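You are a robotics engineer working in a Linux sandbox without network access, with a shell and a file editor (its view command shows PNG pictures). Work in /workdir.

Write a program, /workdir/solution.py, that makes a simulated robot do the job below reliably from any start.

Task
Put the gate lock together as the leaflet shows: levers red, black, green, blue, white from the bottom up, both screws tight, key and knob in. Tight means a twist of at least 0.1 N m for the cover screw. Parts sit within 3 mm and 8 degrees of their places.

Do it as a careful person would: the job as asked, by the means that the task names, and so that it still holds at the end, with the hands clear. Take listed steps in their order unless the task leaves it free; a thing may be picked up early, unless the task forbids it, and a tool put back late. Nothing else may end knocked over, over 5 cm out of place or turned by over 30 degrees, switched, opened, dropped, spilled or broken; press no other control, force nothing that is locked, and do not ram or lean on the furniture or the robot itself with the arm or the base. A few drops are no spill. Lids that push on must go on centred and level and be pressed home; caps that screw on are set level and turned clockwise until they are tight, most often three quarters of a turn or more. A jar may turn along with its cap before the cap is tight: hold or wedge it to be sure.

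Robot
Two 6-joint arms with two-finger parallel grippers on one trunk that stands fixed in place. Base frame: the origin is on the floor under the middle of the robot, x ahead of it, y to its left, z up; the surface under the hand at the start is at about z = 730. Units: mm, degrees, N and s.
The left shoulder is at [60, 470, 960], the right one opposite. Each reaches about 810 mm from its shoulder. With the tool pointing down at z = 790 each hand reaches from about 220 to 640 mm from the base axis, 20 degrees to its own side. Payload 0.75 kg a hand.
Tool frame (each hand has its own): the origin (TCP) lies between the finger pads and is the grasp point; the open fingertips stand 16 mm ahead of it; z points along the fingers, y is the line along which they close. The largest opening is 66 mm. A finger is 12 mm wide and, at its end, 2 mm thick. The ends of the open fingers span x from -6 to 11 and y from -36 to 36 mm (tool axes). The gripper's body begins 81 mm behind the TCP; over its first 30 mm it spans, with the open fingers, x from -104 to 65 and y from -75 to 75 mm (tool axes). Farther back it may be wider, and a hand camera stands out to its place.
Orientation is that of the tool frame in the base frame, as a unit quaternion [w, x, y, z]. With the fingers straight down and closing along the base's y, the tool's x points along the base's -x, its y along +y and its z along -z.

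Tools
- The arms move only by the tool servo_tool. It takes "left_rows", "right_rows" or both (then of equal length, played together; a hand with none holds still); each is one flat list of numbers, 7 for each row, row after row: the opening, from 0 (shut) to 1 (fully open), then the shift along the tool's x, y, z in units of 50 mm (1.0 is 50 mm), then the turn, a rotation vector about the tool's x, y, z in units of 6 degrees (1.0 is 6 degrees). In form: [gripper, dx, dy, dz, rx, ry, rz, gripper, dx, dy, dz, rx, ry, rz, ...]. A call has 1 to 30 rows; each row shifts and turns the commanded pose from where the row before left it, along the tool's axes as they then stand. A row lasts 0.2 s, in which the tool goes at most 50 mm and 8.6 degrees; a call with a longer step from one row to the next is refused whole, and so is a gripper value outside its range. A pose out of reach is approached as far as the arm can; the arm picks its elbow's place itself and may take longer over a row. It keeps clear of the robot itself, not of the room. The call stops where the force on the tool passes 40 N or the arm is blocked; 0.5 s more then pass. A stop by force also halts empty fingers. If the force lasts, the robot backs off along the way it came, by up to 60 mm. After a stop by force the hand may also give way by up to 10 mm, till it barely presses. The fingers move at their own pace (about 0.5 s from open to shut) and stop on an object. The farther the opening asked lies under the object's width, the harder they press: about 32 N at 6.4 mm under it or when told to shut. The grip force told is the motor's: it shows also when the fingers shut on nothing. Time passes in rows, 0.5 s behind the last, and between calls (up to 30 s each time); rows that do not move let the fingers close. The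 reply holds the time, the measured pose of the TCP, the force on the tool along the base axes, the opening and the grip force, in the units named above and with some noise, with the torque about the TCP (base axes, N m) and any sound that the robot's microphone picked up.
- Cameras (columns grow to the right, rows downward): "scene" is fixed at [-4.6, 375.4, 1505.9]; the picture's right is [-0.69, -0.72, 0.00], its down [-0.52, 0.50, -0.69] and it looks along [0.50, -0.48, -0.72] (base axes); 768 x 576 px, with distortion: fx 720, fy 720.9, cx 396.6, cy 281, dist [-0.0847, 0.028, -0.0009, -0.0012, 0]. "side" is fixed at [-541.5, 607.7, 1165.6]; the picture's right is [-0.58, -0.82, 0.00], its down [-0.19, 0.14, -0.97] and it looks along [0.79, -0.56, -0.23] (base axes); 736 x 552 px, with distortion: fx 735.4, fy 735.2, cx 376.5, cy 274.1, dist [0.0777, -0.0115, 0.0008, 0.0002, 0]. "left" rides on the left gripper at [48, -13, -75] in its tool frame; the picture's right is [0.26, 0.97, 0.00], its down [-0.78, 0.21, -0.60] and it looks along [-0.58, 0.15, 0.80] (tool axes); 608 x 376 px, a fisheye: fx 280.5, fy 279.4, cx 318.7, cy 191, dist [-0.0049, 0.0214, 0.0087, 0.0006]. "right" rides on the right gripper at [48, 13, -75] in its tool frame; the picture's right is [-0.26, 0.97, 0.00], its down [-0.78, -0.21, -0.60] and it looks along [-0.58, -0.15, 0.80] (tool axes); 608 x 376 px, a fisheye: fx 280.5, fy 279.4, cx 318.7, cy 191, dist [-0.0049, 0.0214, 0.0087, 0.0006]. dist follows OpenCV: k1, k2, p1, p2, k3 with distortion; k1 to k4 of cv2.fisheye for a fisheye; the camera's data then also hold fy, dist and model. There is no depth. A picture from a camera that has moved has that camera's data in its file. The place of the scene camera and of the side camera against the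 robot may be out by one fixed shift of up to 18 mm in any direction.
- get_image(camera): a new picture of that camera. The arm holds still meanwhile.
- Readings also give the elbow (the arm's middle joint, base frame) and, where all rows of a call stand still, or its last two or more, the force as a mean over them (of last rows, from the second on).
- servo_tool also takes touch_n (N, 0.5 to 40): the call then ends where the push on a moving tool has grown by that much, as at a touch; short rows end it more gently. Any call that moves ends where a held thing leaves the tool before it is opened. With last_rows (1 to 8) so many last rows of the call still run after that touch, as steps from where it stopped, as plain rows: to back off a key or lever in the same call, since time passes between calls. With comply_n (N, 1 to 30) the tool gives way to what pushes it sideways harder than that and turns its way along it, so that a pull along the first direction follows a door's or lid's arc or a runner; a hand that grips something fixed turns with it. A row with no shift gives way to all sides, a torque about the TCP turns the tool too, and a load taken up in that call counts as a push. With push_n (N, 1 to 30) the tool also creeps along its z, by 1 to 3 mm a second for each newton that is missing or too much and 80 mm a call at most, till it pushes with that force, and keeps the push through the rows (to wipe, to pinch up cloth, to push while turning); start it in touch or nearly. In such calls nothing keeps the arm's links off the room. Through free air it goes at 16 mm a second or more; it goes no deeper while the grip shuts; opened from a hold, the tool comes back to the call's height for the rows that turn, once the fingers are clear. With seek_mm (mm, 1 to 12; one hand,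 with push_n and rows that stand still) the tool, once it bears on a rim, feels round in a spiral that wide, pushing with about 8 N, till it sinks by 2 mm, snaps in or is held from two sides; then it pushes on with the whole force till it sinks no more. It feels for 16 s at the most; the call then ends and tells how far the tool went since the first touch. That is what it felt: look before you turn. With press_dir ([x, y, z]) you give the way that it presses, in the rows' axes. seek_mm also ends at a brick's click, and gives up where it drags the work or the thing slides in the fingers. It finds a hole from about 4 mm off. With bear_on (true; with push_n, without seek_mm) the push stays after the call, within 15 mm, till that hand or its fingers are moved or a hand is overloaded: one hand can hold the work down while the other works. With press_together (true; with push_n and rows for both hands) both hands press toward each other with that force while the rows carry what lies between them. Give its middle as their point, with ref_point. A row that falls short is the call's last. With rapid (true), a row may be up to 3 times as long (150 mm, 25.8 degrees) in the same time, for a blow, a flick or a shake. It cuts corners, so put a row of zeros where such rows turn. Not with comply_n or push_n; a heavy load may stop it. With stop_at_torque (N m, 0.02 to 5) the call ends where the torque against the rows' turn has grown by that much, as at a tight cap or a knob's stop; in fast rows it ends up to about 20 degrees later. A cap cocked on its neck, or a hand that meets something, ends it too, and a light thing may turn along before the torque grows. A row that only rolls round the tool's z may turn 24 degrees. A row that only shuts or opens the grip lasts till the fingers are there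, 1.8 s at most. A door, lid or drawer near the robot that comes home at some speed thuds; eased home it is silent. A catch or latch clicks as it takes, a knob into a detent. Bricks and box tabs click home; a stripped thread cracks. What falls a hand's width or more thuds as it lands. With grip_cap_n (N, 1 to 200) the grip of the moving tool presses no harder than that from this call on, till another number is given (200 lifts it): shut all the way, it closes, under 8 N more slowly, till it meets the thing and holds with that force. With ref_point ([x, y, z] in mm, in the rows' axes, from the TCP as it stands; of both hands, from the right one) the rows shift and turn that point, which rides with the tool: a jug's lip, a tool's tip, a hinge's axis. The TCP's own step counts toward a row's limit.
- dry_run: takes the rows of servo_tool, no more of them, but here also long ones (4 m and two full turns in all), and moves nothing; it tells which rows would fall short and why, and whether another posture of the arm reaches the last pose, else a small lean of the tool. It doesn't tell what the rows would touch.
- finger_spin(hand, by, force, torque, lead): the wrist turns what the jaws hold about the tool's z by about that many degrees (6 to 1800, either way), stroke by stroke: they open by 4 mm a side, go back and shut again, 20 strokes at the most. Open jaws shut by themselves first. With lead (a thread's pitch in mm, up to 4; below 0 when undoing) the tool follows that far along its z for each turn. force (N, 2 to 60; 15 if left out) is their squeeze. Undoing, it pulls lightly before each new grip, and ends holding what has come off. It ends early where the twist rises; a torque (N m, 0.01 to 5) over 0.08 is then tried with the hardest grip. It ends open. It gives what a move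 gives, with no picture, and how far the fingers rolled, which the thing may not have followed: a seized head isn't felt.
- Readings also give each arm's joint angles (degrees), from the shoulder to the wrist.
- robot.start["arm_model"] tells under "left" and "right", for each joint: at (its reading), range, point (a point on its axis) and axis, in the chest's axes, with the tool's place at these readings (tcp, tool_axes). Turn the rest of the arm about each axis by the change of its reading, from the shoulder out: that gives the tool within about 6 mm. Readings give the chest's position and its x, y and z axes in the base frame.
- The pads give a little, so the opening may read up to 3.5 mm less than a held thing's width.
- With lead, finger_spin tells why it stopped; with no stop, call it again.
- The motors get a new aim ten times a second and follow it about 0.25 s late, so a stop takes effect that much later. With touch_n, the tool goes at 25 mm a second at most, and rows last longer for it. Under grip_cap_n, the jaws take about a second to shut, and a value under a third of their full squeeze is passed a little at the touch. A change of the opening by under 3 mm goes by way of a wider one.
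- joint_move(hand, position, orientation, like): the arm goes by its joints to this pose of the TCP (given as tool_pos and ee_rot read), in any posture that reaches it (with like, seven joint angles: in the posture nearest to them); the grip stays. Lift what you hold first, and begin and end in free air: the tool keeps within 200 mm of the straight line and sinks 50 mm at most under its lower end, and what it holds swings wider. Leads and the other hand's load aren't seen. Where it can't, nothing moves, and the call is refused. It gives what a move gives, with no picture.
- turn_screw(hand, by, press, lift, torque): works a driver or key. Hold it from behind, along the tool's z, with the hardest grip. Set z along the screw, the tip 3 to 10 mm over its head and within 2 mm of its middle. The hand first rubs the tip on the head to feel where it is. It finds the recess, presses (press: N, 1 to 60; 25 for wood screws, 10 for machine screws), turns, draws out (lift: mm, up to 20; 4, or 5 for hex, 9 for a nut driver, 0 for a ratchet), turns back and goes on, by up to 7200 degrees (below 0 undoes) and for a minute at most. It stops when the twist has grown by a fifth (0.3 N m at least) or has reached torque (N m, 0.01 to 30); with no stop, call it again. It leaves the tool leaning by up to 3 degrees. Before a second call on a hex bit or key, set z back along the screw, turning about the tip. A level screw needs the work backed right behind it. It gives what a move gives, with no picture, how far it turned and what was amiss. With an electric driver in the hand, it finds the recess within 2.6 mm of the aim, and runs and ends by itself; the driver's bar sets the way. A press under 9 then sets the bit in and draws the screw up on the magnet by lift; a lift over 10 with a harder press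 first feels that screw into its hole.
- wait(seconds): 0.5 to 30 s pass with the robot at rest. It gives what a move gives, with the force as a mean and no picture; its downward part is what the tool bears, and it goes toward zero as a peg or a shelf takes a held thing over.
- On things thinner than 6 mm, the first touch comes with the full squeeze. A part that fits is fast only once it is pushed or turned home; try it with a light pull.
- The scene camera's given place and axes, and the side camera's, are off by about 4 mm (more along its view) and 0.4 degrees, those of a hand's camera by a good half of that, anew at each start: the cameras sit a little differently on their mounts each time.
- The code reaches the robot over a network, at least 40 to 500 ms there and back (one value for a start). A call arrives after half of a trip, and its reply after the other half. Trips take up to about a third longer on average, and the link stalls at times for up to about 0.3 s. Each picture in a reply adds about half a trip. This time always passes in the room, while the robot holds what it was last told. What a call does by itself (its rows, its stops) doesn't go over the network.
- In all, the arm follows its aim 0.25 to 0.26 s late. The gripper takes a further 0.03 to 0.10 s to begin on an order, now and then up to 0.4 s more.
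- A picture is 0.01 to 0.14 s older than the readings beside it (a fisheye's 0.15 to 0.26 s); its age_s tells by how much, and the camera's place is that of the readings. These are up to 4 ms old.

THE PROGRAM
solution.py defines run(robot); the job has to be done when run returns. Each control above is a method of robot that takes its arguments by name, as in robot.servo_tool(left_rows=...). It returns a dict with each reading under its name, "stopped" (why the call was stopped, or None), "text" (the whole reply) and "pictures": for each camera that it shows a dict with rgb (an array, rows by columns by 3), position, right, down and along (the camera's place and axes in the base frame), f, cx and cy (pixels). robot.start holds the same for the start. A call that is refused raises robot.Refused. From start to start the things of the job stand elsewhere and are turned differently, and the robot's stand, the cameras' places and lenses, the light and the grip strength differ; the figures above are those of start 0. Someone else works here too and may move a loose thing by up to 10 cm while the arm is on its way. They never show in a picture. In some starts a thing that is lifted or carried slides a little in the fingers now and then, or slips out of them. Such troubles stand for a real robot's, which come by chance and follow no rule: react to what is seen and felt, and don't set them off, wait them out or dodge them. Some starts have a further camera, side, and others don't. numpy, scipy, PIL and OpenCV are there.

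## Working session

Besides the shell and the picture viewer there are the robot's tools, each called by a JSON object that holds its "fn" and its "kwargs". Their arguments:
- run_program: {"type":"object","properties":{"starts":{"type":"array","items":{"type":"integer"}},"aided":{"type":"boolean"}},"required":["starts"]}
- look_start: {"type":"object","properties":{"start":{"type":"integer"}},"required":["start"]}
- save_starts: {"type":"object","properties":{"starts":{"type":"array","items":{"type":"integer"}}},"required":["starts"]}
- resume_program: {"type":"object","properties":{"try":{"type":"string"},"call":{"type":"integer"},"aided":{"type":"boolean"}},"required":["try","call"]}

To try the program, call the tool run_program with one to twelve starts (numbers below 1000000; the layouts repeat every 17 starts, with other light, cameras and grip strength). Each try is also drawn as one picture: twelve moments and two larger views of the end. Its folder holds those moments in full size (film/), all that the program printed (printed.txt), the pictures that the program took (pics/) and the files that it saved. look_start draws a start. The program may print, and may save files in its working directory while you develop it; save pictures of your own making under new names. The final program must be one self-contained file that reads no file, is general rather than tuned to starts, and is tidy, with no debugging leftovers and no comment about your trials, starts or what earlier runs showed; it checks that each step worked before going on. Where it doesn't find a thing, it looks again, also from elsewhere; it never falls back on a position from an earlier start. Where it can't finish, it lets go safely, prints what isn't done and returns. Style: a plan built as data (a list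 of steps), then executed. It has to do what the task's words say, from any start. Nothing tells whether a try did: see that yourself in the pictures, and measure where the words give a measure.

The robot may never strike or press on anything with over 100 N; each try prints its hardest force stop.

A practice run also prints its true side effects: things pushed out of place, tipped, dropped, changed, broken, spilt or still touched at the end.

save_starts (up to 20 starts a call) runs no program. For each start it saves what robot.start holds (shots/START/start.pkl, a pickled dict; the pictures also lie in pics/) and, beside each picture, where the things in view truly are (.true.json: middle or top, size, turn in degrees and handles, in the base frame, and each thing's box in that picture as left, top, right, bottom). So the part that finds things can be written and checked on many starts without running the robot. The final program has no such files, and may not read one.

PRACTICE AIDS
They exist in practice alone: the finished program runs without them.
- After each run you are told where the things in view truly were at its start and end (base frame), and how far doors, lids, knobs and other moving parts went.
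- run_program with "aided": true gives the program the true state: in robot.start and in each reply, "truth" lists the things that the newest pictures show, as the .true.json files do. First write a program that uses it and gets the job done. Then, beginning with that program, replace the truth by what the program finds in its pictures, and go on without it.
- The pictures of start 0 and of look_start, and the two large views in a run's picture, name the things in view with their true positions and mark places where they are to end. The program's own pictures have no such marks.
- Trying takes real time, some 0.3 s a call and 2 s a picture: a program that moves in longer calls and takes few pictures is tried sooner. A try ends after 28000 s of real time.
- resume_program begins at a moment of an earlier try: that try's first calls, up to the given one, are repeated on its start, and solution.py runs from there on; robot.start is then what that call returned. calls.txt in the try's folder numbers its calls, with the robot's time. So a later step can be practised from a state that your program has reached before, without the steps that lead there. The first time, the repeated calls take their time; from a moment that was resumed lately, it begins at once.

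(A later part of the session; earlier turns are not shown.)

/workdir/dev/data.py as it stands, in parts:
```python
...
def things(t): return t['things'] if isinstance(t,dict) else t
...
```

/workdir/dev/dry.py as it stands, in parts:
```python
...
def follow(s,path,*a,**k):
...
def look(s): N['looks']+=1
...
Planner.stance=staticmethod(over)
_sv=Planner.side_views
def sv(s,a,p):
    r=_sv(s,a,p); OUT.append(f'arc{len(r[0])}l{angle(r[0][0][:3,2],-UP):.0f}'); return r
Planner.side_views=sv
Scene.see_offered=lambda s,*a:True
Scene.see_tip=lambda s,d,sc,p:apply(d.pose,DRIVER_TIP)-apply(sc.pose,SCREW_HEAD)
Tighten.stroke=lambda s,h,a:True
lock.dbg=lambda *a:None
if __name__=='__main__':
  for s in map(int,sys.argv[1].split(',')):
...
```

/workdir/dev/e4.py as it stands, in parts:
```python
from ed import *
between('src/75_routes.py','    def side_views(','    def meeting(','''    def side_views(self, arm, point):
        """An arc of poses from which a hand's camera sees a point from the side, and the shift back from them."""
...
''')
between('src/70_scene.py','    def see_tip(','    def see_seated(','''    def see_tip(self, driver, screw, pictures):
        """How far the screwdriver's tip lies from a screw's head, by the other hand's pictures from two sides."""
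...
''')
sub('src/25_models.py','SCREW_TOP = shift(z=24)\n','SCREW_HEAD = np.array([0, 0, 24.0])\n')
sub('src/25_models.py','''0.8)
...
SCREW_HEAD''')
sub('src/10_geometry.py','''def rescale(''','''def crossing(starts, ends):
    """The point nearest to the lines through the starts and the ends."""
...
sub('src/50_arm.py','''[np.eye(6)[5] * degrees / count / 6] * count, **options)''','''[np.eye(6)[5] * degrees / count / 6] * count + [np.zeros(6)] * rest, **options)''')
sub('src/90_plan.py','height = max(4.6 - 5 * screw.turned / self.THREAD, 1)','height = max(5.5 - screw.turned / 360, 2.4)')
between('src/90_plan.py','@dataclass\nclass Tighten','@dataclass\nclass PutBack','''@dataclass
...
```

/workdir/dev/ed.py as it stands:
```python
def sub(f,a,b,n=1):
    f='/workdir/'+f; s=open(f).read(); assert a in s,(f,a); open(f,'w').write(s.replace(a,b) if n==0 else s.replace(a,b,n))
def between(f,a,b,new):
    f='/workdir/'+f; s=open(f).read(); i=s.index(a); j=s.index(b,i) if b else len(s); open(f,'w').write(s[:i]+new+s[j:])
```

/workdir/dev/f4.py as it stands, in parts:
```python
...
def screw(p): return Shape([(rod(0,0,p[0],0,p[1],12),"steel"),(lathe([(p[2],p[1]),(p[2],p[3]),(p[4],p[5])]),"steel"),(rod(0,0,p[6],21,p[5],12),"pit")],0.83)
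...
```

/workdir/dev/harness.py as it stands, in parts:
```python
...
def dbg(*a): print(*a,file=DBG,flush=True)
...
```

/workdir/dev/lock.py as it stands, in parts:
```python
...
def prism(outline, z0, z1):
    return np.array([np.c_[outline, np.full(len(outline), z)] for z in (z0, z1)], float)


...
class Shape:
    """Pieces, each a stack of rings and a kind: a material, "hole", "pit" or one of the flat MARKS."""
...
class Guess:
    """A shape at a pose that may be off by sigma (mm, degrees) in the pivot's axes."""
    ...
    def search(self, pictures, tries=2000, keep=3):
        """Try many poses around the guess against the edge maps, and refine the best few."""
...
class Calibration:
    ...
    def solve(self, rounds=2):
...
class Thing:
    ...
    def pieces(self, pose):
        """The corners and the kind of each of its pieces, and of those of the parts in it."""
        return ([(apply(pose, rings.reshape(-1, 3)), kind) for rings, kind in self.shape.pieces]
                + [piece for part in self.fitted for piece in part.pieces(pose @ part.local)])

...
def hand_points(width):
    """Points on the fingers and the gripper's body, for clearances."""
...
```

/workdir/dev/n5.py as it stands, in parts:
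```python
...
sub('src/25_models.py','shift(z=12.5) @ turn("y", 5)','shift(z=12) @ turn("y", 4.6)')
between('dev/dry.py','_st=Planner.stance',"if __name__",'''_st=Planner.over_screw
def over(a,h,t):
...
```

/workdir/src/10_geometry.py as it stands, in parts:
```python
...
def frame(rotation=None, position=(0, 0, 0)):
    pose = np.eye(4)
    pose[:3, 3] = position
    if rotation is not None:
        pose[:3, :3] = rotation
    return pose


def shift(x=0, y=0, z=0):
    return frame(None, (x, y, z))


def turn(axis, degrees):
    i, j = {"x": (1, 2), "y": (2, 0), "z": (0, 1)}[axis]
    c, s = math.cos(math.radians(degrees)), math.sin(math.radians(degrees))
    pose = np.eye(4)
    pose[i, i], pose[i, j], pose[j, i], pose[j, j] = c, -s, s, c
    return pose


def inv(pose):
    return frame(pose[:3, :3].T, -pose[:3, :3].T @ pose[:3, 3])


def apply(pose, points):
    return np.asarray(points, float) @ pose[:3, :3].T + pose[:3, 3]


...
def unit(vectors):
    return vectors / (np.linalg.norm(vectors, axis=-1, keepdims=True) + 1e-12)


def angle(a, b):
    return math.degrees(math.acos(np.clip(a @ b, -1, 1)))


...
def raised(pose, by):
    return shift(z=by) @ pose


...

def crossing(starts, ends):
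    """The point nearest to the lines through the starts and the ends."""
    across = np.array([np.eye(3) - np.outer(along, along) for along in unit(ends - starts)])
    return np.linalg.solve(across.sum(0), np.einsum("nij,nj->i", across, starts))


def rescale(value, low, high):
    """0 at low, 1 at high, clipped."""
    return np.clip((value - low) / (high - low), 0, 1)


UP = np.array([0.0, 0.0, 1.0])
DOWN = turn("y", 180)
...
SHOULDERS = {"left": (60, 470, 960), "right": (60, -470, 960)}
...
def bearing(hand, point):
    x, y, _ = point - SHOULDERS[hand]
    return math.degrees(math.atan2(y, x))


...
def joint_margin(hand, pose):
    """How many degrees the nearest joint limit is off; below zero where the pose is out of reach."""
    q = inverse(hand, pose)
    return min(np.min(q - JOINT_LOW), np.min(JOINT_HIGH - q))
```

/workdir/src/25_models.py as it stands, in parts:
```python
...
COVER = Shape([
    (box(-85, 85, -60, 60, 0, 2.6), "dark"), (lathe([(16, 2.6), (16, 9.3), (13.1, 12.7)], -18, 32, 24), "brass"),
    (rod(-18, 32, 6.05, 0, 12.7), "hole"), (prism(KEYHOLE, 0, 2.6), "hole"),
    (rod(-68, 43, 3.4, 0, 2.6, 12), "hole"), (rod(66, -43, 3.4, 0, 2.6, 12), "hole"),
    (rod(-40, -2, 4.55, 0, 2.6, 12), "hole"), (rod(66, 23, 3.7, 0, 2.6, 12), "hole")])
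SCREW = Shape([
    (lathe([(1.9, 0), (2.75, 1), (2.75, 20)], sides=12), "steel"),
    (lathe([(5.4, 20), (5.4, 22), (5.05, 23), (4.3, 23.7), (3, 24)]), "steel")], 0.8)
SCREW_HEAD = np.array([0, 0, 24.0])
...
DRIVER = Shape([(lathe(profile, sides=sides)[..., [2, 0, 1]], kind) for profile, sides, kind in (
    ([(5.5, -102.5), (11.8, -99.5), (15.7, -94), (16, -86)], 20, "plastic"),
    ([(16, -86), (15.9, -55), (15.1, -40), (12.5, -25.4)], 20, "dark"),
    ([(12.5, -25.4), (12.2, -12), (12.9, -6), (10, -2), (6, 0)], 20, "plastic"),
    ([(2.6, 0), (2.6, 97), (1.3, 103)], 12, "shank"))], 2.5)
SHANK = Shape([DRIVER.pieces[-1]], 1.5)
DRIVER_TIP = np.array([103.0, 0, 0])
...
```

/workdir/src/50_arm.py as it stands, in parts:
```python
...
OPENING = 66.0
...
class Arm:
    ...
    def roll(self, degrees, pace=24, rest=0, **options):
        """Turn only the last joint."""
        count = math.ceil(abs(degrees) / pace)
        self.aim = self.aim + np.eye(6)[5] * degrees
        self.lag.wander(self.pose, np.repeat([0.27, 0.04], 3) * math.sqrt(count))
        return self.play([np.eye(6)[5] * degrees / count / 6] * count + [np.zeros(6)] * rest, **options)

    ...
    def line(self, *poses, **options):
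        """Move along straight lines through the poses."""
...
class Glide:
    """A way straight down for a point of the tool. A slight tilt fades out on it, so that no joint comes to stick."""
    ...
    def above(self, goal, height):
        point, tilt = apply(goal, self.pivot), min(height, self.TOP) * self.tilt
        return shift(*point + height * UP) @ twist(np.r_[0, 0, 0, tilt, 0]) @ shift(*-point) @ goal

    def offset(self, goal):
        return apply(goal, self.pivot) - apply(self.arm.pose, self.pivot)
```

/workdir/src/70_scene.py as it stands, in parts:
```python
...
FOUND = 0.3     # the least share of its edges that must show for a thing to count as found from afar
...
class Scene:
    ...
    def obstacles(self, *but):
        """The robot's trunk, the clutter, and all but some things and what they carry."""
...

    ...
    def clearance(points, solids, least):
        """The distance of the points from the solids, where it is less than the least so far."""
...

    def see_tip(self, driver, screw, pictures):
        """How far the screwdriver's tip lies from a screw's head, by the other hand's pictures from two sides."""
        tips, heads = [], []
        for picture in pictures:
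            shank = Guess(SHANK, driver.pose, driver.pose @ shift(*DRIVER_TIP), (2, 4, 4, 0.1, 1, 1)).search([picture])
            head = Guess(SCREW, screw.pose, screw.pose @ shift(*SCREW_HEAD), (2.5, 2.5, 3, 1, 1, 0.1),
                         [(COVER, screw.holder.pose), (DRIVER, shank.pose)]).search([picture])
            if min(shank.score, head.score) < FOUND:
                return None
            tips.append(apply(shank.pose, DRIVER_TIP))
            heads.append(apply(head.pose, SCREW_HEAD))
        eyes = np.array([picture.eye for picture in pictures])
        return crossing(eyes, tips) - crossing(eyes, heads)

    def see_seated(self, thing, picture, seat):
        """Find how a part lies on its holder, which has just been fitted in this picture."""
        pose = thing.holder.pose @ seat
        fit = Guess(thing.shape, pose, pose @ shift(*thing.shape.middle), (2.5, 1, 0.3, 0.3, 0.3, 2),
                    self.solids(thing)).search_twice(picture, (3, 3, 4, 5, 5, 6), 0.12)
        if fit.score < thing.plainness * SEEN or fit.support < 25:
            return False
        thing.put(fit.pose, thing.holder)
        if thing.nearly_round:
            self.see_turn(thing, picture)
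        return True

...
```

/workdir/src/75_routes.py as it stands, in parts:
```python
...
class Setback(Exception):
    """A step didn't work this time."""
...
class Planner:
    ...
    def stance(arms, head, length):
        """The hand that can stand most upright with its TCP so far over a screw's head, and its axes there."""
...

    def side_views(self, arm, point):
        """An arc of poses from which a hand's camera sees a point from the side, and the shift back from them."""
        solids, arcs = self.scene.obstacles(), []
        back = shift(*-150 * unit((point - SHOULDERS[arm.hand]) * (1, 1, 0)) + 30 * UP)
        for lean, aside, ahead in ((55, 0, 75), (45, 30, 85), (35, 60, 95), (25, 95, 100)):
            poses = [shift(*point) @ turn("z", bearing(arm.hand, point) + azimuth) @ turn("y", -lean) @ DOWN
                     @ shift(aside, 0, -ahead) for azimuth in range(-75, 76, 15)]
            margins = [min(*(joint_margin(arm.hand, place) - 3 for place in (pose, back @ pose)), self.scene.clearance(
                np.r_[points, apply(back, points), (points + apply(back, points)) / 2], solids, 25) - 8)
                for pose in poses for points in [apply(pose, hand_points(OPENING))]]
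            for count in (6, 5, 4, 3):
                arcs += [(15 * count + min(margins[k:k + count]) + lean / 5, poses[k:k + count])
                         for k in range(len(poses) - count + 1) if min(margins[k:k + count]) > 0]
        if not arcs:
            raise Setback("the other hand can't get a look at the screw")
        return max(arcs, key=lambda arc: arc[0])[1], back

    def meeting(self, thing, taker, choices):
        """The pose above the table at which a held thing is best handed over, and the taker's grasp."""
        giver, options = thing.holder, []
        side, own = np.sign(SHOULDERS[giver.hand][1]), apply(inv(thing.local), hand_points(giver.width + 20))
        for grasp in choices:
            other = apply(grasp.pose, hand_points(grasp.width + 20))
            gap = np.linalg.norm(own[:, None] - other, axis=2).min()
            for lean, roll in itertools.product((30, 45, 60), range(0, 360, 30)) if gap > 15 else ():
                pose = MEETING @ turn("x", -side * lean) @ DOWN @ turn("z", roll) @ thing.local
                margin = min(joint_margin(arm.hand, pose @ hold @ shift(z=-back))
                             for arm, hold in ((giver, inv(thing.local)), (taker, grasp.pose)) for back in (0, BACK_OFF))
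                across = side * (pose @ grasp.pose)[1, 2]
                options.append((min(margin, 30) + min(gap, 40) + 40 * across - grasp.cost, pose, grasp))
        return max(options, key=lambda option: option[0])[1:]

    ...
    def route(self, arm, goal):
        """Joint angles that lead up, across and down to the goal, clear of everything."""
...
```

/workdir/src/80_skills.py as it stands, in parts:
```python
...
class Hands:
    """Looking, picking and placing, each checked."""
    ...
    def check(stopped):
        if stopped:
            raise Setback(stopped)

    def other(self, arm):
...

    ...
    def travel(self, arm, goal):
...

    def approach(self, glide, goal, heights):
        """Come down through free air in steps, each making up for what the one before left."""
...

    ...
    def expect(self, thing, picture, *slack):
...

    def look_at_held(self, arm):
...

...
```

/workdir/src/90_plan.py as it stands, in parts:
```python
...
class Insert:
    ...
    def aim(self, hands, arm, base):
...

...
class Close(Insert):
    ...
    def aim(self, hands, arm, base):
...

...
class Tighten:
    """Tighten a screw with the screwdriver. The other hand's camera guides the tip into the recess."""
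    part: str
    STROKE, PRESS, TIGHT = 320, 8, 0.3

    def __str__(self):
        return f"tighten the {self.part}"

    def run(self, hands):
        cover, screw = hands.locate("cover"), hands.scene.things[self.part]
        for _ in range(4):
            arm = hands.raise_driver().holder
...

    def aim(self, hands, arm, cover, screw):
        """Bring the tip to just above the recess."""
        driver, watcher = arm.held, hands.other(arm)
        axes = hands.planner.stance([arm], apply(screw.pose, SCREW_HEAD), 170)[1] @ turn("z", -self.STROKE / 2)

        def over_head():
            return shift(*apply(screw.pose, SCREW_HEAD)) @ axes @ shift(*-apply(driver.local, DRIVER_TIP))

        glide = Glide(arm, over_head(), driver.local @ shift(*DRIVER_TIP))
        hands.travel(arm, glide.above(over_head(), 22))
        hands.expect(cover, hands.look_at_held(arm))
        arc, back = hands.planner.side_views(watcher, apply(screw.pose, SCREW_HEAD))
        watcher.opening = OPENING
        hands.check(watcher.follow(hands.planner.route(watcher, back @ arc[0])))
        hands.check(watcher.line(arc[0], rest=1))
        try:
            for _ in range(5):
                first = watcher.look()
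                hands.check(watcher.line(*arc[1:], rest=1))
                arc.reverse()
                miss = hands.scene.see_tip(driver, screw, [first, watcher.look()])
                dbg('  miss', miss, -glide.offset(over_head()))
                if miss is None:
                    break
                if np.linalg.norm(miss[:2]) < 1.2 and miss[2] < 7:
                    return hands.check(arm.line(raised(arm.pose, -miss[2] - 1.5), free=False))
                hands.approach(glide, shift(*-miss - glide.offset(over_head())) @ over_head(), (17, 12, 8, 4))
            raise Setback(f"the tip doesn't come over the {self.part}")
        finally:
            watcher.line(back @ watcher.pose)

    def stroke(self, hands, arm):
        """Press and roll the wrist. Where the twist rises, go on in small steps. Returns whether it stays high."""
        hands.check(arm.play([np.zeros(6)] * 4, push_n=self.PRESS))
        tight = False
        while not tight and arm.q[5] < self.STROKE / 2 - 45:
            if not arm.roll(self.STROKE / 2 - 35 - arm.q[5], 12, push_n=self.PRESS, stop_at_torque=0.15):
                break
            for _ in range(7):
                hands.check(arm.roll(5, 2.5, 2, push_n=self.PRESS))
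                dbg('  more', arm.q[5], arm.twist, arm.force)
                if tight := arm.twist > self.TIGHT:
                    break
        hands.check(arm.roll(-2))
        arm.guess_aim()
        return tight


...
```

View /workdir/m1.png

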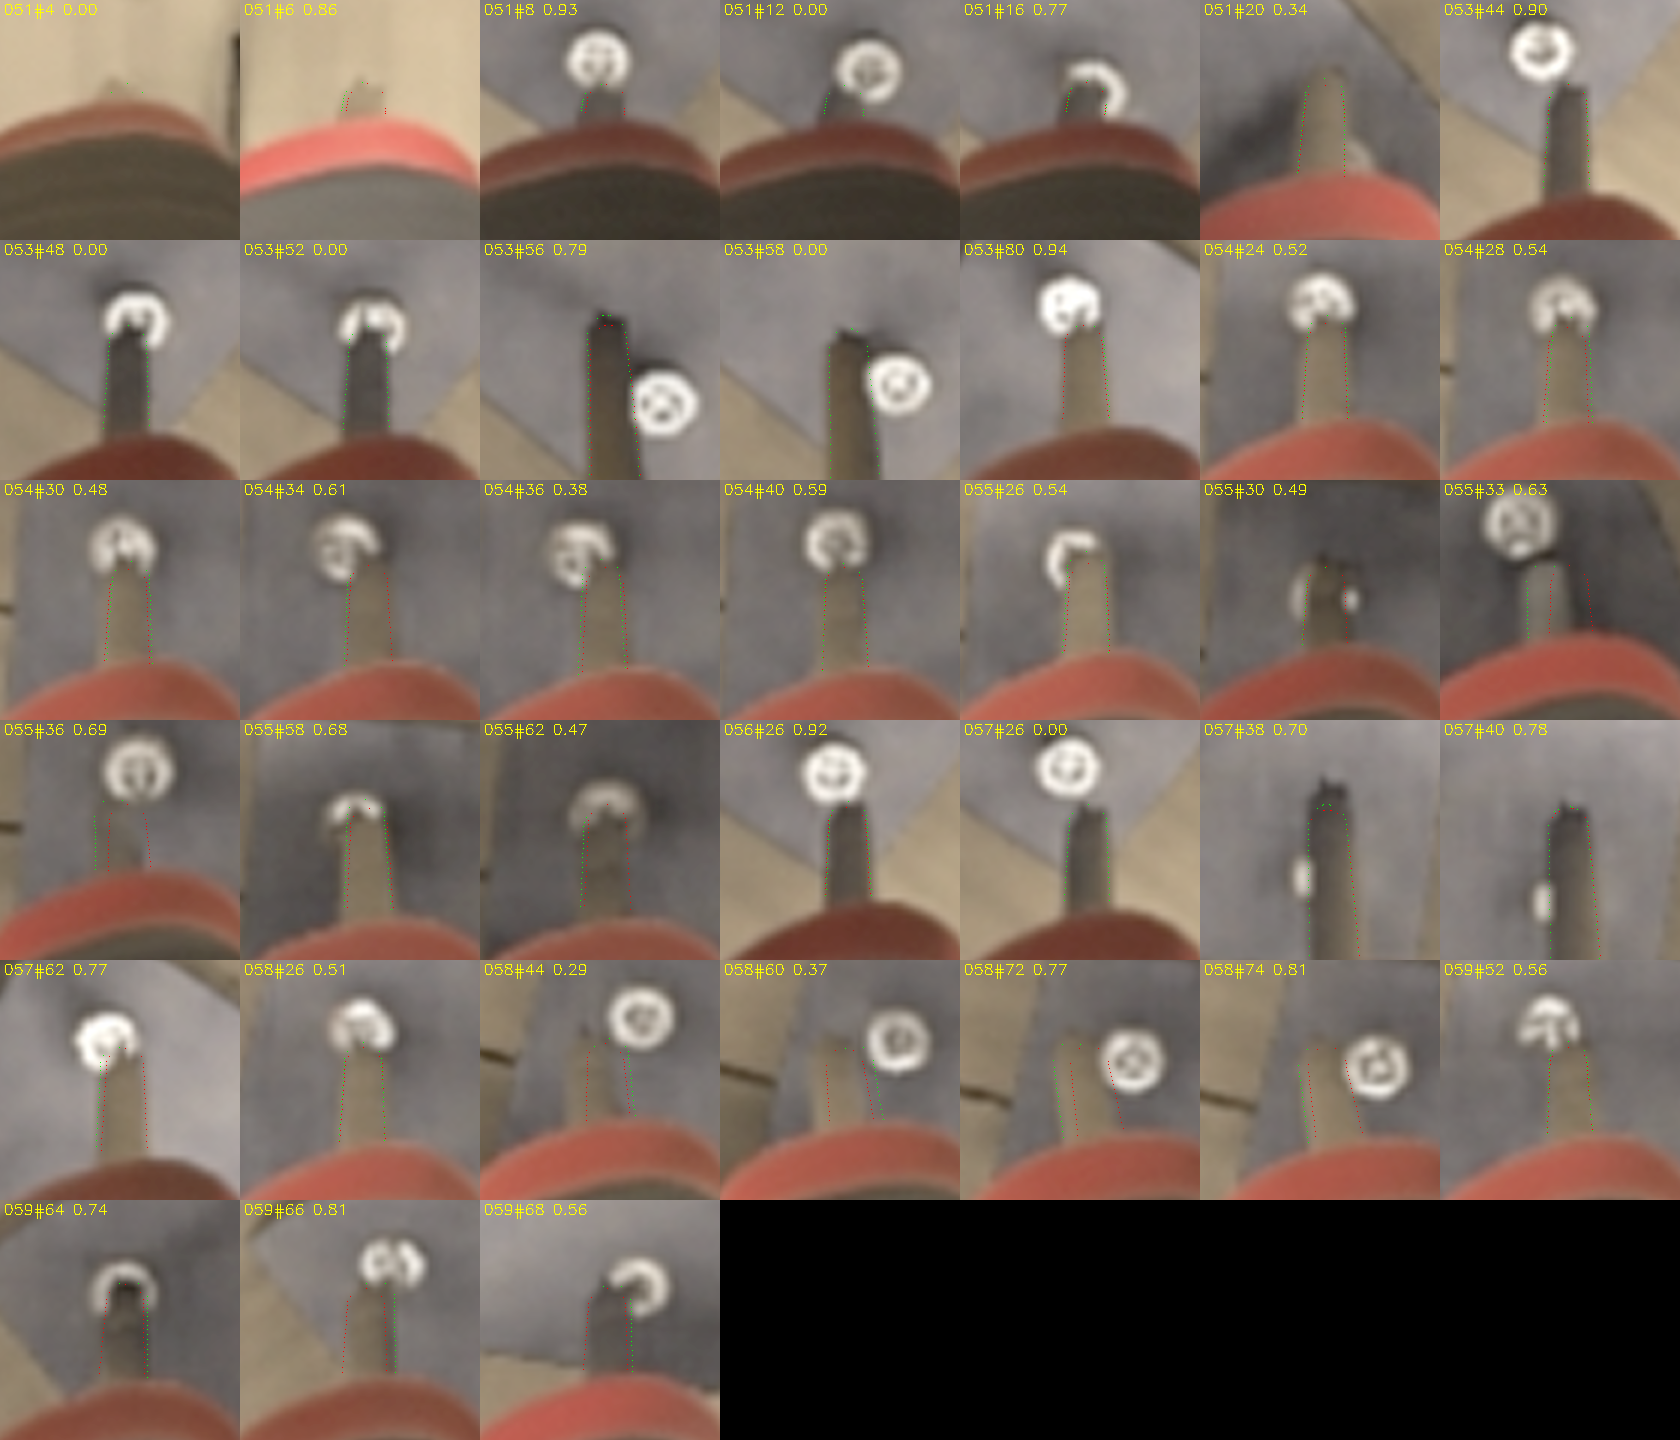

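```bash
cd /workdir/dev; cat > e5.py <<'E'
from ed import *
sub('src/25_models.py','SHANK = Shape([DRIVER.pieces[-1]], 1.5)','''# The outline of the shank's end, to be turned toward the camera; its origin is the tip.
SHANK = Shape([(prism([(-55, -2.6), (-6, -2.6), (0, -1.3), (0, 1.3), (-6, 2.6), (-55, 2.6)], -0.02, 0), "shank")], 1.5)
SHANK.lengths = SHANK.lengths * (SHANK.points[:, 0] > -54) * (SHANK.points[:, 2] == 0)''')
between('src/10_geometry.py','def crossing(','def rescale(','')
between('src/75_routes.py','    def side_views(','    def meeting(','''    def side_view(self, arm, screw):
        """The nearest pose from which a hand's camera sees a screw's head from the side."""
        head, solids = apply(screw.pose, SCREW_HEAD), self.scene.obstacles()
        others = self.scene.obstacles(screw.holder, self.scene.things["screwdriver"])
        for distance, lean, azimuth in itertools.product(range(210, 430, 30), (35, 25), (0, 15, -15, 30, -30, 45, -45)):
            pose = (shift(*head) @ turn("z", bearing(arm.hand, head) + azimuth) @ turn("y", -lean) @ DOWN
                    @ shift(distance / 2, 0, -0.866 * distance) @ shift(*-arm.mount[:3, 3]))
            back = shift(*-100 * unit((head - SHOULDERS[arm.hand]) * (1, 1, 0)) + 30 * UP) @ pose
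            points = np.concatenate([apply(place, hand_points(OPENING)) for place in (pose, back)])
            sight = np.linspace(head, apply(pose, arm.mount[:3, 3]), 40)
            if (min(joint_margin(arm.hand, pose), joint_margin(arm.hand, back)) > 4
                    and self.scene.clearance(points, solids, 20) > 15 and self.scene.clearance(sight, others, 9) > 8):
                return pose, back
        raise Setback("the other hand can't get a look at the screw")

''')
between('src/70_scene.py','    def see_tip(','    def see_seated(','''    def see_tip(self, driver, screw, own, side):
        """How far the screwdriver's tip lies from a screw's head, by a picture along it and one from the side."""
        axis, tip, rows = driver.pose[:3, 0], apply(driver.pose, DRIVER_TIP), []
        for picture, slack in ((own, 1), (side, 3)):
            sight = unit(tip - picture.eye)
            across = unit(np.cross(axis, sight))
            pose = frame(np.array([axis, across, np.cross(axis, across)]).T, tip)
            shank = Guess(SHANK, pose, pose, (1.5, 1.5 + slack, 0.5, 0.1, 0.1, 0.3 * slack)).search([picture])
            head = Guess(SCREW, screw.pose, screw.pose @ shift(*SCREW_HEAD), (slack, slack, slack, 1, 1, 0.1),
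                         [(COVER, screw.holder.pose), (DRIVER, shank.pose @ inv(pose) @ driver.pose)]).search([picture])
            if min(shank.score, head.score) < FOUND:
                return None
            miss = shank.pose[:3, 3] - apply(head.pose, SCREW_HEAD)
            rows += [(*normal, normal @ miss) for normal in (across, np.cross(sight, across))]
        rows = np.delete(rows, 1, 0)
        return np.linalg.solve(rows[:, :3], rows[:, 3])

''')
between('src/90_plan.py','    def aim(self, hands, arm, cover, screw):','    def stroke(','''    def aim(self, hands, arm, cover, screw):
        """Bring the tip into the recess, with the wrist so rolled that the two cameras look at right angles."""
        driver, watcher, head = arm.held, hands.other(arm), apply(screw.pose, SCREW_HEAD)
        view, back = hands.planner.side_view(watcher, screw)
        sight, axes = unit((view[:3, 3] - head) * (1, 1, 0)), hands.planner.stance([arm], head, 170)[1]
        axes = next(rolled for rolled in (axes @ turn("z", roll) for roll in range(-160, 30, 10))
                    if abs(apply(rolled, unit(arm.mount[:3, 3] * (1, 1, 0))) @ sight) < 0.4)

        def over_head():
            return shift(*apply(screw.pose, SCREW_HEAD)) @ axes @ shift(*-apply(driver.local, DRIVER_TIP))

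        glide = Glide(arm, over_head(), driver.local @ shift(*DRIVER_TIP))
        hands.travel(arm, glide.above(over_head(), 20))
        picture = hands.look_at_held(arm)
        hands.expect(cover, picture)
        watcher.opening = OPENING
        hands.check(watcher.follow(hands.planner.route(watcher, back)))
        try:
            hands.check(watcher.line(view, rest=1))
            for _ in range(6):
                miss = hands.scene.see_tip(driver, screw, picture, watcher.look())
                dbg('  miss', miss, -glide.offset(over_head()))
                if miss is None:
                    break
                if np.linalg.norm(miss[:2]) < 1.2 and miss[2] < 9:
                    return hands.check(arm.line(raised(arm.pose, -miss[2] - 1.5), free=False))
                hands.approach(glide, shift(*-miss - glide.offset(over_head())) @ over_head(), (17, 12, 8, 4))
                picture = arm.look()
            raise Setback(f"the tip doesn't come over the {self.part}")
        finally:
            watcher.line(back)

''')
sub('src/90_plan.py','STROKE, PRESS, TIGHT = 320, 8, 0.3','PRESS, TIGHT, LAST = 8, 0.3, 130      # the push, the twist, and how far the wrist rolls before the small steps')
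sub('src/90_plan.py','''arm.q[5] < self.STROKE / 2 - 45:
            if not arm.roll(self.STROKE / 2 - 35 - arm.q[5], 12,''','''arm.q[5] < self.LAST - 10:
            if not arm.roll(self.LAST - arm.q[5], 12,''')
between('dev/dry.py','_sv=Planner.side_views','Scene.see_offered','''_sv=Planner.side_view
def sv(s,a,p):
    r=_sv(s,a,p); OUT.append(f'view{np.linalg.norm(apply(r[0],a.mount[:3,3])-apply(p.pose,SCREW_HEAD)):.0f}l{angle(r[0][:3,2],-UP):.0f}'); return r
Planner.side_view=sv
_ho=Hands.hand_over
def ho(s,*a):
    n=len(OUT); _ho(s,*a); del OUT[n:]
Hands.hand_over=ho
''')
sub('dev/dry.py','lambda s,d,sc,p:','lambda s,d,sc,*p:')
sub('dev/dry.py',"Tighten.stroke=lambda s,h,a:True","Tighten.stroke=lambda s,h,a:OUT.append(f'q{a.q[5]:.0f}') or True")
E
python3 e5.py; cd ..; python3 build.py; cd dev; export OMP_NUM_THREADS=1; (timeout 500 python3 dry.py 0,1,2,3,4,5,6,7,8 q > /tmp/d1.txt 2>&1 &  timeout 500 python3 dry.py 9,10,11,12,13,14,15,16 q > /tmp/d2.txt 2>&1; wait); cat /tmp/d1.txt /tmp/d2.txt | sed 's/Dr:.*Ru:[^ ]*//; s/{.*//'
```

```text
0  Ti:view210l35>r9@621>GAP42>q-158 Ti:view210l35>r0@468>GAP45>GAP40>GAP37>GAP35>GAP34>GAP44>q-158 Pu: key:r28/2 kno:r14/2 Wi: 
1  Ti:view210l35>r0@558>GAP40>GAP35>GAP32>GAP41>q-141 Ti:view210l35>r0@401>GAP30>GAP32>GAP44>q-160 Pu: key:r28/2 kno:r28/2 Wi: 
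2  Ti:view300l35>r0@519>q-58 Ti:view270l35>r0@385>q-28 Pu: key:r14/1 kno:r14/1 Wi: 
3  Ti:view210l35>r0@501>GAP41>GAP42>GAP44>q-59 Ti:view210l35>r0@344>GAP43>GAP39>GAP38>q-159 Pu: key:r7/1 kno:r14/1 Wi: 
4  Ti:view210l35>r3@584>GAP43>GAP41>GAP40>GAP38>q-160 Ti:view210l35>r0@432>GAP43>GAP39>q-161 Pu: key:l49/6>r7/1 kno:r42/2 Wi: 
5  Ti:view240l35>r0@556>GAP44>q-62 Ti:view210l35>r0@403>GAP44>GAP41>GAP39>q-162 Pu: key:r21/2 kno:r21/1 Wi: 
6  Ti:view210l35>r0@559>GAP45>GAP44>GAP41>GAP39>GAP37>GAP34>q-158 Ti:view210l35>r0@400>GAP33>GAP32>GAP35>q-157 Pu: key:r42/4 kno:r42/3 Wi: 
7  Ti:view210l25>r0@558>GAP23>GAP22>GAP16>GAP12>GAP9>GAP6>GAP7>q-149>GAP42 Ti:view210l35>r0@411>GAP43>GAP40>GAP39>GAP45>q-160 Pu: key:r42/4 kno:r42/2 Wi: 
8  Ti:view210l35>r0@558>GAP42>GAP40>GAP37>GAP34>GAP31>GAP28>GAP35>q-159 Ti:view210l35>r0@413>GAP42>GAP38>GAP34>GAP33>GAP40>q-160 Pu: key:r28/2 kno:r42/3>drag16 Wi: 
9  Ti:view240l35>r0@526>GAP43>GAP38>GAP40>q-69 Ti:view210l35>r0@378>GAP26>HIT-6>GAP25>GAP27>GAP33>HIT-5>q-159 Pu: key:r21/2 kno:r21/2 Wi: 
10  Ti:view210l35>r0@541>GAP42>GAP37>GAP32>GAP29>GAP41>q-164 Ti:view210l35>r0@384>GAP43>GAP39>GAP36>GAP33>GAP42>q-164 Pu: key:r7/1 kno:r14/1 Wi: 
11  Ti:view240l35>r0@560>GAP45>GAP40>q-61 Ti:view210l35>r0@405>GAP44>GAP43>q-22 Pu: key:r14/1 kno:r21/1 Wi: 
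12  Ti:view210l35>r4@590>GAP44>GAP41>q-152 Ti:view210l35>r0@434>GAP29>GAP30>GAP32>GAP35>GAP37>GAP36>q-22 Pu: key:r21/2 kno:r42/3 Wi: 
13  Ti:view210l35>r0@558>GAP42>GAP37>GAP34>q-158 Ti:view210l35>r0@429>GAP44>GAP42>GAP41>GAP45>q-28 Pu: key:r35/3 kno:r21/1 Wi: 
14  Ti:view210l35>r2@576>GAP44>GAP41>GAP40>GAP38>GAP35>q-160 Ti:view210l35>r0@419>GAP44>q-21 Pu: key:r21/1 kno:r21/1 Wi: 
15  Ti:view240l35>r0@560>GAP45>GAP39>GAP43>q-57 Ti:view210l35>r0@417>GAP43>GAP39>GAP35>GAP34>GAP44>q-159 Pu: key:r42/4 kno:r35/3 Wi: 
16  Ti:view270l35>r0@532>q-71 Ti:view240l35>r0@388>GAP45>GAP40>GAP42>q-31 Pu: key:r21/2 kno:r21/1 Wi: 
```

```bash
cd /workdir; ls; wc -l src/*; cat src/90_plan*
```

```text
build.py
dev
m1.png
m2.png
pics
runs
shots
solution.py
src
start0
   159 src/10_geometry.py
   138 src/20_shapes.py
   108 src/25_models.py
   211 src/30_vision.py
   254 src/50_arm.py
    72 src/55_calibration.py
   134 src/60_parts.py
   175 src/65_finding.py
   193 src/70_scene.py
   231 src/75_routes.py
   318 src/80_skills.py
   377 src/90_plan.py
  2370 total


# ---------------------------------------------------------------- the steps

@dataclass
class Survey:
    """Look over the table, calibrate the cameras and the arms, and find the things."""

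    def __str__(self):
        return "find the parts"

    def run(self, hands):
        pictures = [arm.first_picture for arm in hands.scene.arms]
        for arm in hands.scene.arms:
            pictures += hands.overview(arm)
            own = [picture for picture in pictures if picture.arm is arm]
            seat_camera(arm, own)
            for picture in own:
                picture.update()
            arm.table_colour = table_colour(own)
        hands.scene.find_all(pictures)


@dataclass
class Insert:
    """Set a part into its seat, given in the axes of the case or the cover."""
    part: str
    base: str
    seat: np.ndarray
    entry: float                # how far above the seat it first meets what guides it
    drop: float = 0.0           # how far above the seat it is let go
    loose: float = 2.2          # how far it may stop short of that
    square: float = 0.0         # how far above the seat it meets a square hole

    def __str__(self):
        return f"put the {self.part} in"

    def run(self, hands):
        base, thing = hands.locate(self.base), hands.scene.things[self.part]
        before = base.pose
        move = hands.fetch(self.part, raised(before @ self.seat, self.drop))
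        arm, seat = move.arm, inv(before) @ raised(move.goal, -self.drop)

        def hand_at(height):
            """The hand's pose when the part is so far above its seat."""
            return base.pose @ raised(seat, height) @ inv(thing.local)

        glide = Glide(arm, hand_at(self.entry), thing.local)
        self.arrive(hands, glide, base, hand_at)
        for _ in range(4):
            self.line_up(hands, glide, base, functools.partial(hand_at, self.entry - 2))
            if self.push_home(hands, arm, hand_at(self.drop)):
                break
            hands.lift(arm, arm.offset_to(hand_at(self.entry + 19))[2])
        else:
            raise Setback(f"the {self.part} won't go in")
        self.adjust(hands, glide, base, functools.partial(hand_at, self.drop))
        hands.let_go(arm, base.pose @ seat, base)
        self.confirm(hands, arm, base, thing, seat)
        base.fitted.append(thing)

    def aim(self, hands, arm, base):
        hands.expect(base, hands.look_at_held(arm))

    def arrive(self, hands, glide, base, hand_at):
        hands.travel(glide.arm, glide.above(hand_at(self.entry), 26))
        self.aim(hands, glide.arm, base)

    def line_up(self, hands, glide, base, goal):
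        """Glide down to where the part just enters."""
        hands.approach(glide, goal(), [15])
        self.aim(hands, glide.arm, base)
        hands.approach(glide, goal(), (10, 5))
        if np.linalg.norm(glide.offset(goal())[:2]) > 1:
            hands.approach(glide, goal(), (15, 10, 5))
        hands.check(glide.arm.line(goal(), free=False))

    def push_home(self, hands, arm, goal):
        left = hands.feel_in(arm, goal)
        for degrees in (9, -9, 18, -18, 27, -27) if self.square else ():
            if abs(left - self.square) > 3:
                break
            turned = swung(goal, (goal @ arm.held.local)[:3, 3], degrees)
            hands.check(arm.line(raised(arm.pose, 3), raised(turned, left + 3), free=False))
            left = hands.lower(arm, turned)
            if left < self.loose:
                hands.check(arm.line(raised(goal, left), free=False))
        return left < self.loose

    def adjust(self, hands, glide, base, goal):
        """Nothing is left to do where the seat guides the part."""

    def in_place(self, off):
        return np.linalg.norm(off[:3]) < 3 and np.linalg.norm(off[3:]) < 8

    def confirm(self, hands, arm, base, thing, seat):
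        """Look at the part from where the hand is and, unless it is seen to sit right, from elsewhere."""
        seen = False
        for picture in itertools.chain([arm.look()], hands.views_of(thing.pose[:3, 3])):
            if hands.scene.see(base, picture) and hands.scene.see_seated(thing, picture, seat):
                seen, off = True, untwist(inv(seat) @ thing.local)
                off[5] *= len(thing.turns) == 1
                if self.in_place(off):
                    return
        if seen:
            raise Setback(f"the {self.part} isn't in its place")


@dataclass
class Lay(Insert):
    """Set in a part that nothing guides along x. If it comes to lie off, it is slid along by its nose."""
    nose: tuple = ()
    exact: float = 0.0          # how far off it may be let go

    def run(self, hands):
        base, thing = hands.locate(self.base), hands.scene.things[self.part]
        off = untwist(inv(self.seat) @ thing.local) if thing.holder is base else None
        if off is None or not self.in_place(off * (0, 1, 1, 1, 1, 1)):
            return super().run(hands)
        choices = itertools.product(hands.scene.arms, grasps(self.nose, thing.grasps[0].width))
        holds = hands.planner.holds(thing, thing.pose, choices)
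        move = hands.planner.join(holds, holds)
        if move is None:
            raise Setback(f"the hands can't get at the {self.part}")
        hands.take_hold(thing, move)
        hands.drag(move.arm, -off[0] * base.pose[:3, 0])
        hands.let_go(move.arm, base.pose @ self.seat, base)
        self.confirm(hands, move.arm, base, thing, self.seat)
        base.fitted.append(thing)

    def adjust(self, hands, glide, base, goal):
        for _ in range(5):
            self.aim(hands, glide.arm, base)
            if abs(glide.offset(goal()) @ base.pose[:3, 0]) < self.exact:
                return
            for height in (11, 7, 3.5, 0):
                hands.check(glide.arm.line(glide.above(goal(), height), free=False))

    def in_place(self, off):
        return super().in_place(off) and abs(off[0]) < self.exact + 0.9


@dataclass
class Close(Insert):
    """Set the cover on. It hides the case, which is therefore measured from beside it."""

    def aim(self, hands, arm, base):
        hands.scene.see(base, hands.look_at_held(arm), (0.7, 0.7, 0.3, 0.15, 0.15, 0.2), 200)

    def arrive(self, hands, glide, base, hand_at):
        hands.travel(glide.arm, hands.planner.peek(glide.arm, hand_at(self.entry + 30), base))
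        hands.expect(base, hands.look_at_held(glide.arm))
        hands.travel(glide.arm, glide.above(hand_at(self.entry), 24))

    def confirm(self, hands, arm, case, cover, seat):
        """From now on the cover is what is seen of the lock."""
        hands.expect(cover, arm.look(), (1, 1, 1, 1, 1, 1))
        cover.put(cover.pose)
        case.holder, case.local, case.landmark = cover, inv(seat), None
        cover.rests, cover.wobble, cover.home = (seat,), 0, cover.pose
        cover.landmark = Landmark(level(cover.pose, TABLE + seat[2, 3]))


@dataclass
class DrawNear:
    """Slide the case a little toward a shoulder, so that a hand can stand upright over each screw."""
    holes: tuple
    limit: float = 100

    def __str__(self):
        return "draw the case nearer"

    def run(self, hands):
        case, cover, _ = map(hands.locate, ("case", "cover", "screwdriver"))
        carrier = min(SHOULDERS, key=lambda hand: reach(hand, cover.pose[:3, 3]))

        hand = hands.planner.driver_arm().hand

        def cost(step):
            holes = apply(case.pose, [(x, y, 0) for x, y in self.holes]) + step
            return (max(560, *(reach(hand, hole) for hole in holes))
                    + max(550, reach(carrier, apply(case.pose, (-18, 32, 0)) + step)))

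        step = hands.planner.slide(case, cost, self.limit)
        if cost(np.zeros(3)) - cost(step) < 8:
            return
        pull = unit(step) @ case.pose[:3, :3]
        moves = [Move(arm, grasp, case.pose, None, cost - 0.5 * unit(grasp.pose[:2, 3]) @ pull[:2] * 60, True)
                 for (arm, grasp), (cost, _) in hands.planner.holds(case, case.pose).items()]
        if moves:
            move = min(moves, key=lambda move: move.cost)
            hands.take_hold(case, move)
            hands.drag(move.arm, step)
            hands.let_go(move.arm, level(case.pose, TABLE))
            hands.expect(case, move.arm.look(), (4, 4, 0.6, 0.3, 0.3, 6))
            case.landmark = Landmark(level(case.pose, TABLE))


@dataclass
class RunDown:
    """Turn a screw down to its seat with the fingertips."""
    part: str
    hole: tuple
    THREAD, STROKE, OPEN = 2160, 315, 21

    def __str__(self):
        return f"run the {self.part} down"

    def run(self, hands):
        cover, screw = hands.locate("cover"), hands.scene.things[self.part]
        arm, axes = hands.planner.stance(hands.scene.arms, apply(cover.pose, (*self.hole, 0)), 20)

        def pinch():
            """The fingertips just above the cover, with the screw on the wrist's axis."""
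            height = max(5.5 - screw.turned / 360, 2.4)
            return shift(*apply(cover.pose, (*self.hole, height))) @ axes @ turn("z", -self.STROKE / 2) @ shift(z=-16)

        arm.opening = self.OPEN
        hands.travel(arm, raised(pinch(), 25))
        for _ in range(10):
            hands.expect(cover, arm.look())
            hands.approach(Glide(arm, pinch()), pinch(), (14, 9, 4.5))
            hands.lower(arm, pinch(), 1)
            arm.grip(0)
            if grips(arm, 11):
                hands.check(arm.roll(self.STROKE))
                screw.turned += self.STROKE
            arm.grip(self.OPEN)
            hands.check(arm.line(raised(arm.pose, 18)))
            screw.local = shift(*self.hole, -10.4 - min(screw.turned, self.THREAD) / 360)
            if screw.turned > self.THREAD:
                return hands.lift(arm, 25)
            hands.check(arm.roll(arm.joints(pinch())[5] - arm.q[5]))
        raise Setback(f"the fingers miss the {self.part}")


@dataclass
class Tighten:
    """Tighten a screw with the screwdriver. The other hand's camera guides the tip into the recess."""
    part: str
    PRESS, TIGHT, LAST = 8, 0.3, 130      # the push, the twist, and how far the wrist rolls before the small steps

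    def __str__(self):
        return f"tighten the {self.part}"

    def run(self, hands):
        cover, screw = hands.locate("cover"), hands.scene.things[self.part]
        for _ in range(4):
            arm = hands.raise_driver().holder
            self.aim(hands, arm, cover, screw)
            tight = self.stroke(hands, arm)
            hands.lift(arm, 25)
            if tight:
                return
        raise Setback(f"the {self.part} doesn't come tight")

    def aim(self, hands, arm, cover, screw):
        """Bring the tip into the recess, with the wrist so rolled that the two cameras look at right angles."""
        driver, watcher, head = arm.held, hands.other(arm), apply(screw.pose, SCREW_HEAD)
        view, back = hands.planner.side_view(watcher, screw)
        sight, axes = unit((view[:3, 3] - head) * (1, 1, 0)), hands.planner.stance([arm], head, 170)[1]
        axes = next(rolled for rolled in (axes @ turn("z", roll) for roll in range(-160, 30, 10))
                    if abs(apply(rolled, unit(arm.mount[:3, 3] * (1, 1, 0))) @ sight) < 0.4)

        def over_head():
            return shift(*apply(screw.pose, SCREW_HEAD)) @ axes @ shift(*-apply(driver.local, DRIVER_TIP))

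        glide = Glide(arm, over_head(), driver.local @ shift(*DRIVER_TIP))
        hands.travel(arm, glide.above(over_head(), 20))
        picture = hands.look_at_held(arm)
        hands.expect(cover, picture)
        watcher.opening = OPENING
        hands.check(watcher.follow(hands.planner.route(watcher, back)))
        try:
            hands.check(watcher.line(view, rest=1))
            for _ in range(6):
                miss = hands.scene.see_tip(driver, screw, picture, watcher.look())
                dbg('  miss', miss, -glide.offset(over_head()))
                if miss is None:
                    break
                if np.linalg.norm(miss[:2]) < 1.2 and miss[2] < 9:
                    return hands.check(arm.line(raised(arm.pose, -miss[2] - 1.5), free=False))
                hands.approach(glide, shift(*-miss - glide.offset(over_head())) @ over_head(), (17, 12, 8, 4))
                picture = arm.look()
            raise Setback(f"the tip doesn't come over the {self.part}")
        finally:
            watcher.line(back)

    def stroke(self, hands, arm):
        """Press and roll the wrist. Where the twist rises, go on in small steps. Returns whether it stays high."""
        hands.check(arm.play([np.zeros(6)] * 4, push_n=self.PRESS))
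        tight = False
        while not tight and arm.q[5] < self.LAST - 10:
            if not arm.roll(self.LAST - arm.q[5], 12, push_n=self.PRESS, stop_at_torque=0.15):
                break
            for _ in range(7):
                hands.check(arm.roll(5, 2.5, 2, push_n=self.PRESS))
                dbg('  more', arm.q[5], arm.twist, arm.force)
                if tight := arm.twist > self.TIGHT:
                    break
        hands.check(arm.roll(-2))
        arm.guess_aim()
        return tight


@dataclass
class PutBack:
    """Lay the screwdriver where it was."""

    def __str__(self):
        return "put the screwdriver back"

    def run(self, hands):
        driver = hands.scene.things["screwdriver"]
        if driver.holder:
            hands.lay_driver(driver)


@dataclass
class Withdraw:
    """Put down what is still held, and take the hands away."""

    def __str__(self):
        return "take the hands clear"

    def run(self, hands):
        PutBack().run(hands)
        for arm in hands.scene.arms:
            move = arm.held and hands.planner.move_aside(arm.held)
            if move:
                hands.put_down(arm.held, move)
        for arm in hands.scene.arms:
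            hands.park(arm)


# ---------------------------------------------------------------- the plan

SCREW_HOLES = {"first screw": (-68, 43), "second screw": (66, -43)}

PLAN = [
    Survey(),
    Lay("bolt", "case", shift(30.1, -2, 4), 33, nose=(69, 0, 14), exact=0.6),
    Insert("ring", "case", shift(2, -36, 4), 23, drop=5),
    *(Insert(colour + " lever", "case", shift(-40, -2, 8 + 4 * k) @ turn("z", 1), 29 - 4 * k, drop=1.5)
      for k, colour in enumerate(LEVERS)),
    Lay("latch", "case", shift(28.8, 44.8, 4), 25, drop=9, nose=(65, 0, 5), exact=0.8),
    Insert("follower", "case", shift(-18, 32, 4), 4.5),
    DrawNear(tuple(SCREW_HOLES.values())),
    Close("cover", "case", shift(0, 0, 29.4), 8),
    *(Insert(name, "cover", shift(*hole, -10.4), 13, drop=2.5) for name, hole in SCREW_HOLES.items()),
    *(RunDown(name, hole) for name, hole in SCREW_HOLES.items()),
    *(Tighten(name) for name in SCREW_HOLES),
    PutBack(),
    Insert("key", "cover", shift(2, -36, -16), 19),
    Insert("knob", "cover", shift(-18, 32, -18), 31, loose=6, square=18),
]
ATTEMPTS = 5


def carry_out(step, hands):
    for _ in range(ATTEMPTS):
        try:
            step.run(hands)
            return True
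        except (Setback, hands.robot.Refused) as setback:
            print(f"{step}: {setback}")
            hands.recover()
    return False


def run(robot):
    hands = Hands(robot)
    for number, step in enumerate(PLAN):
        if not carry_out(step, hands):
            print("Not done:", "; ".join(map(str, PLAN[number:])))
            break
    carry_out(Withdraw(), hands)
```

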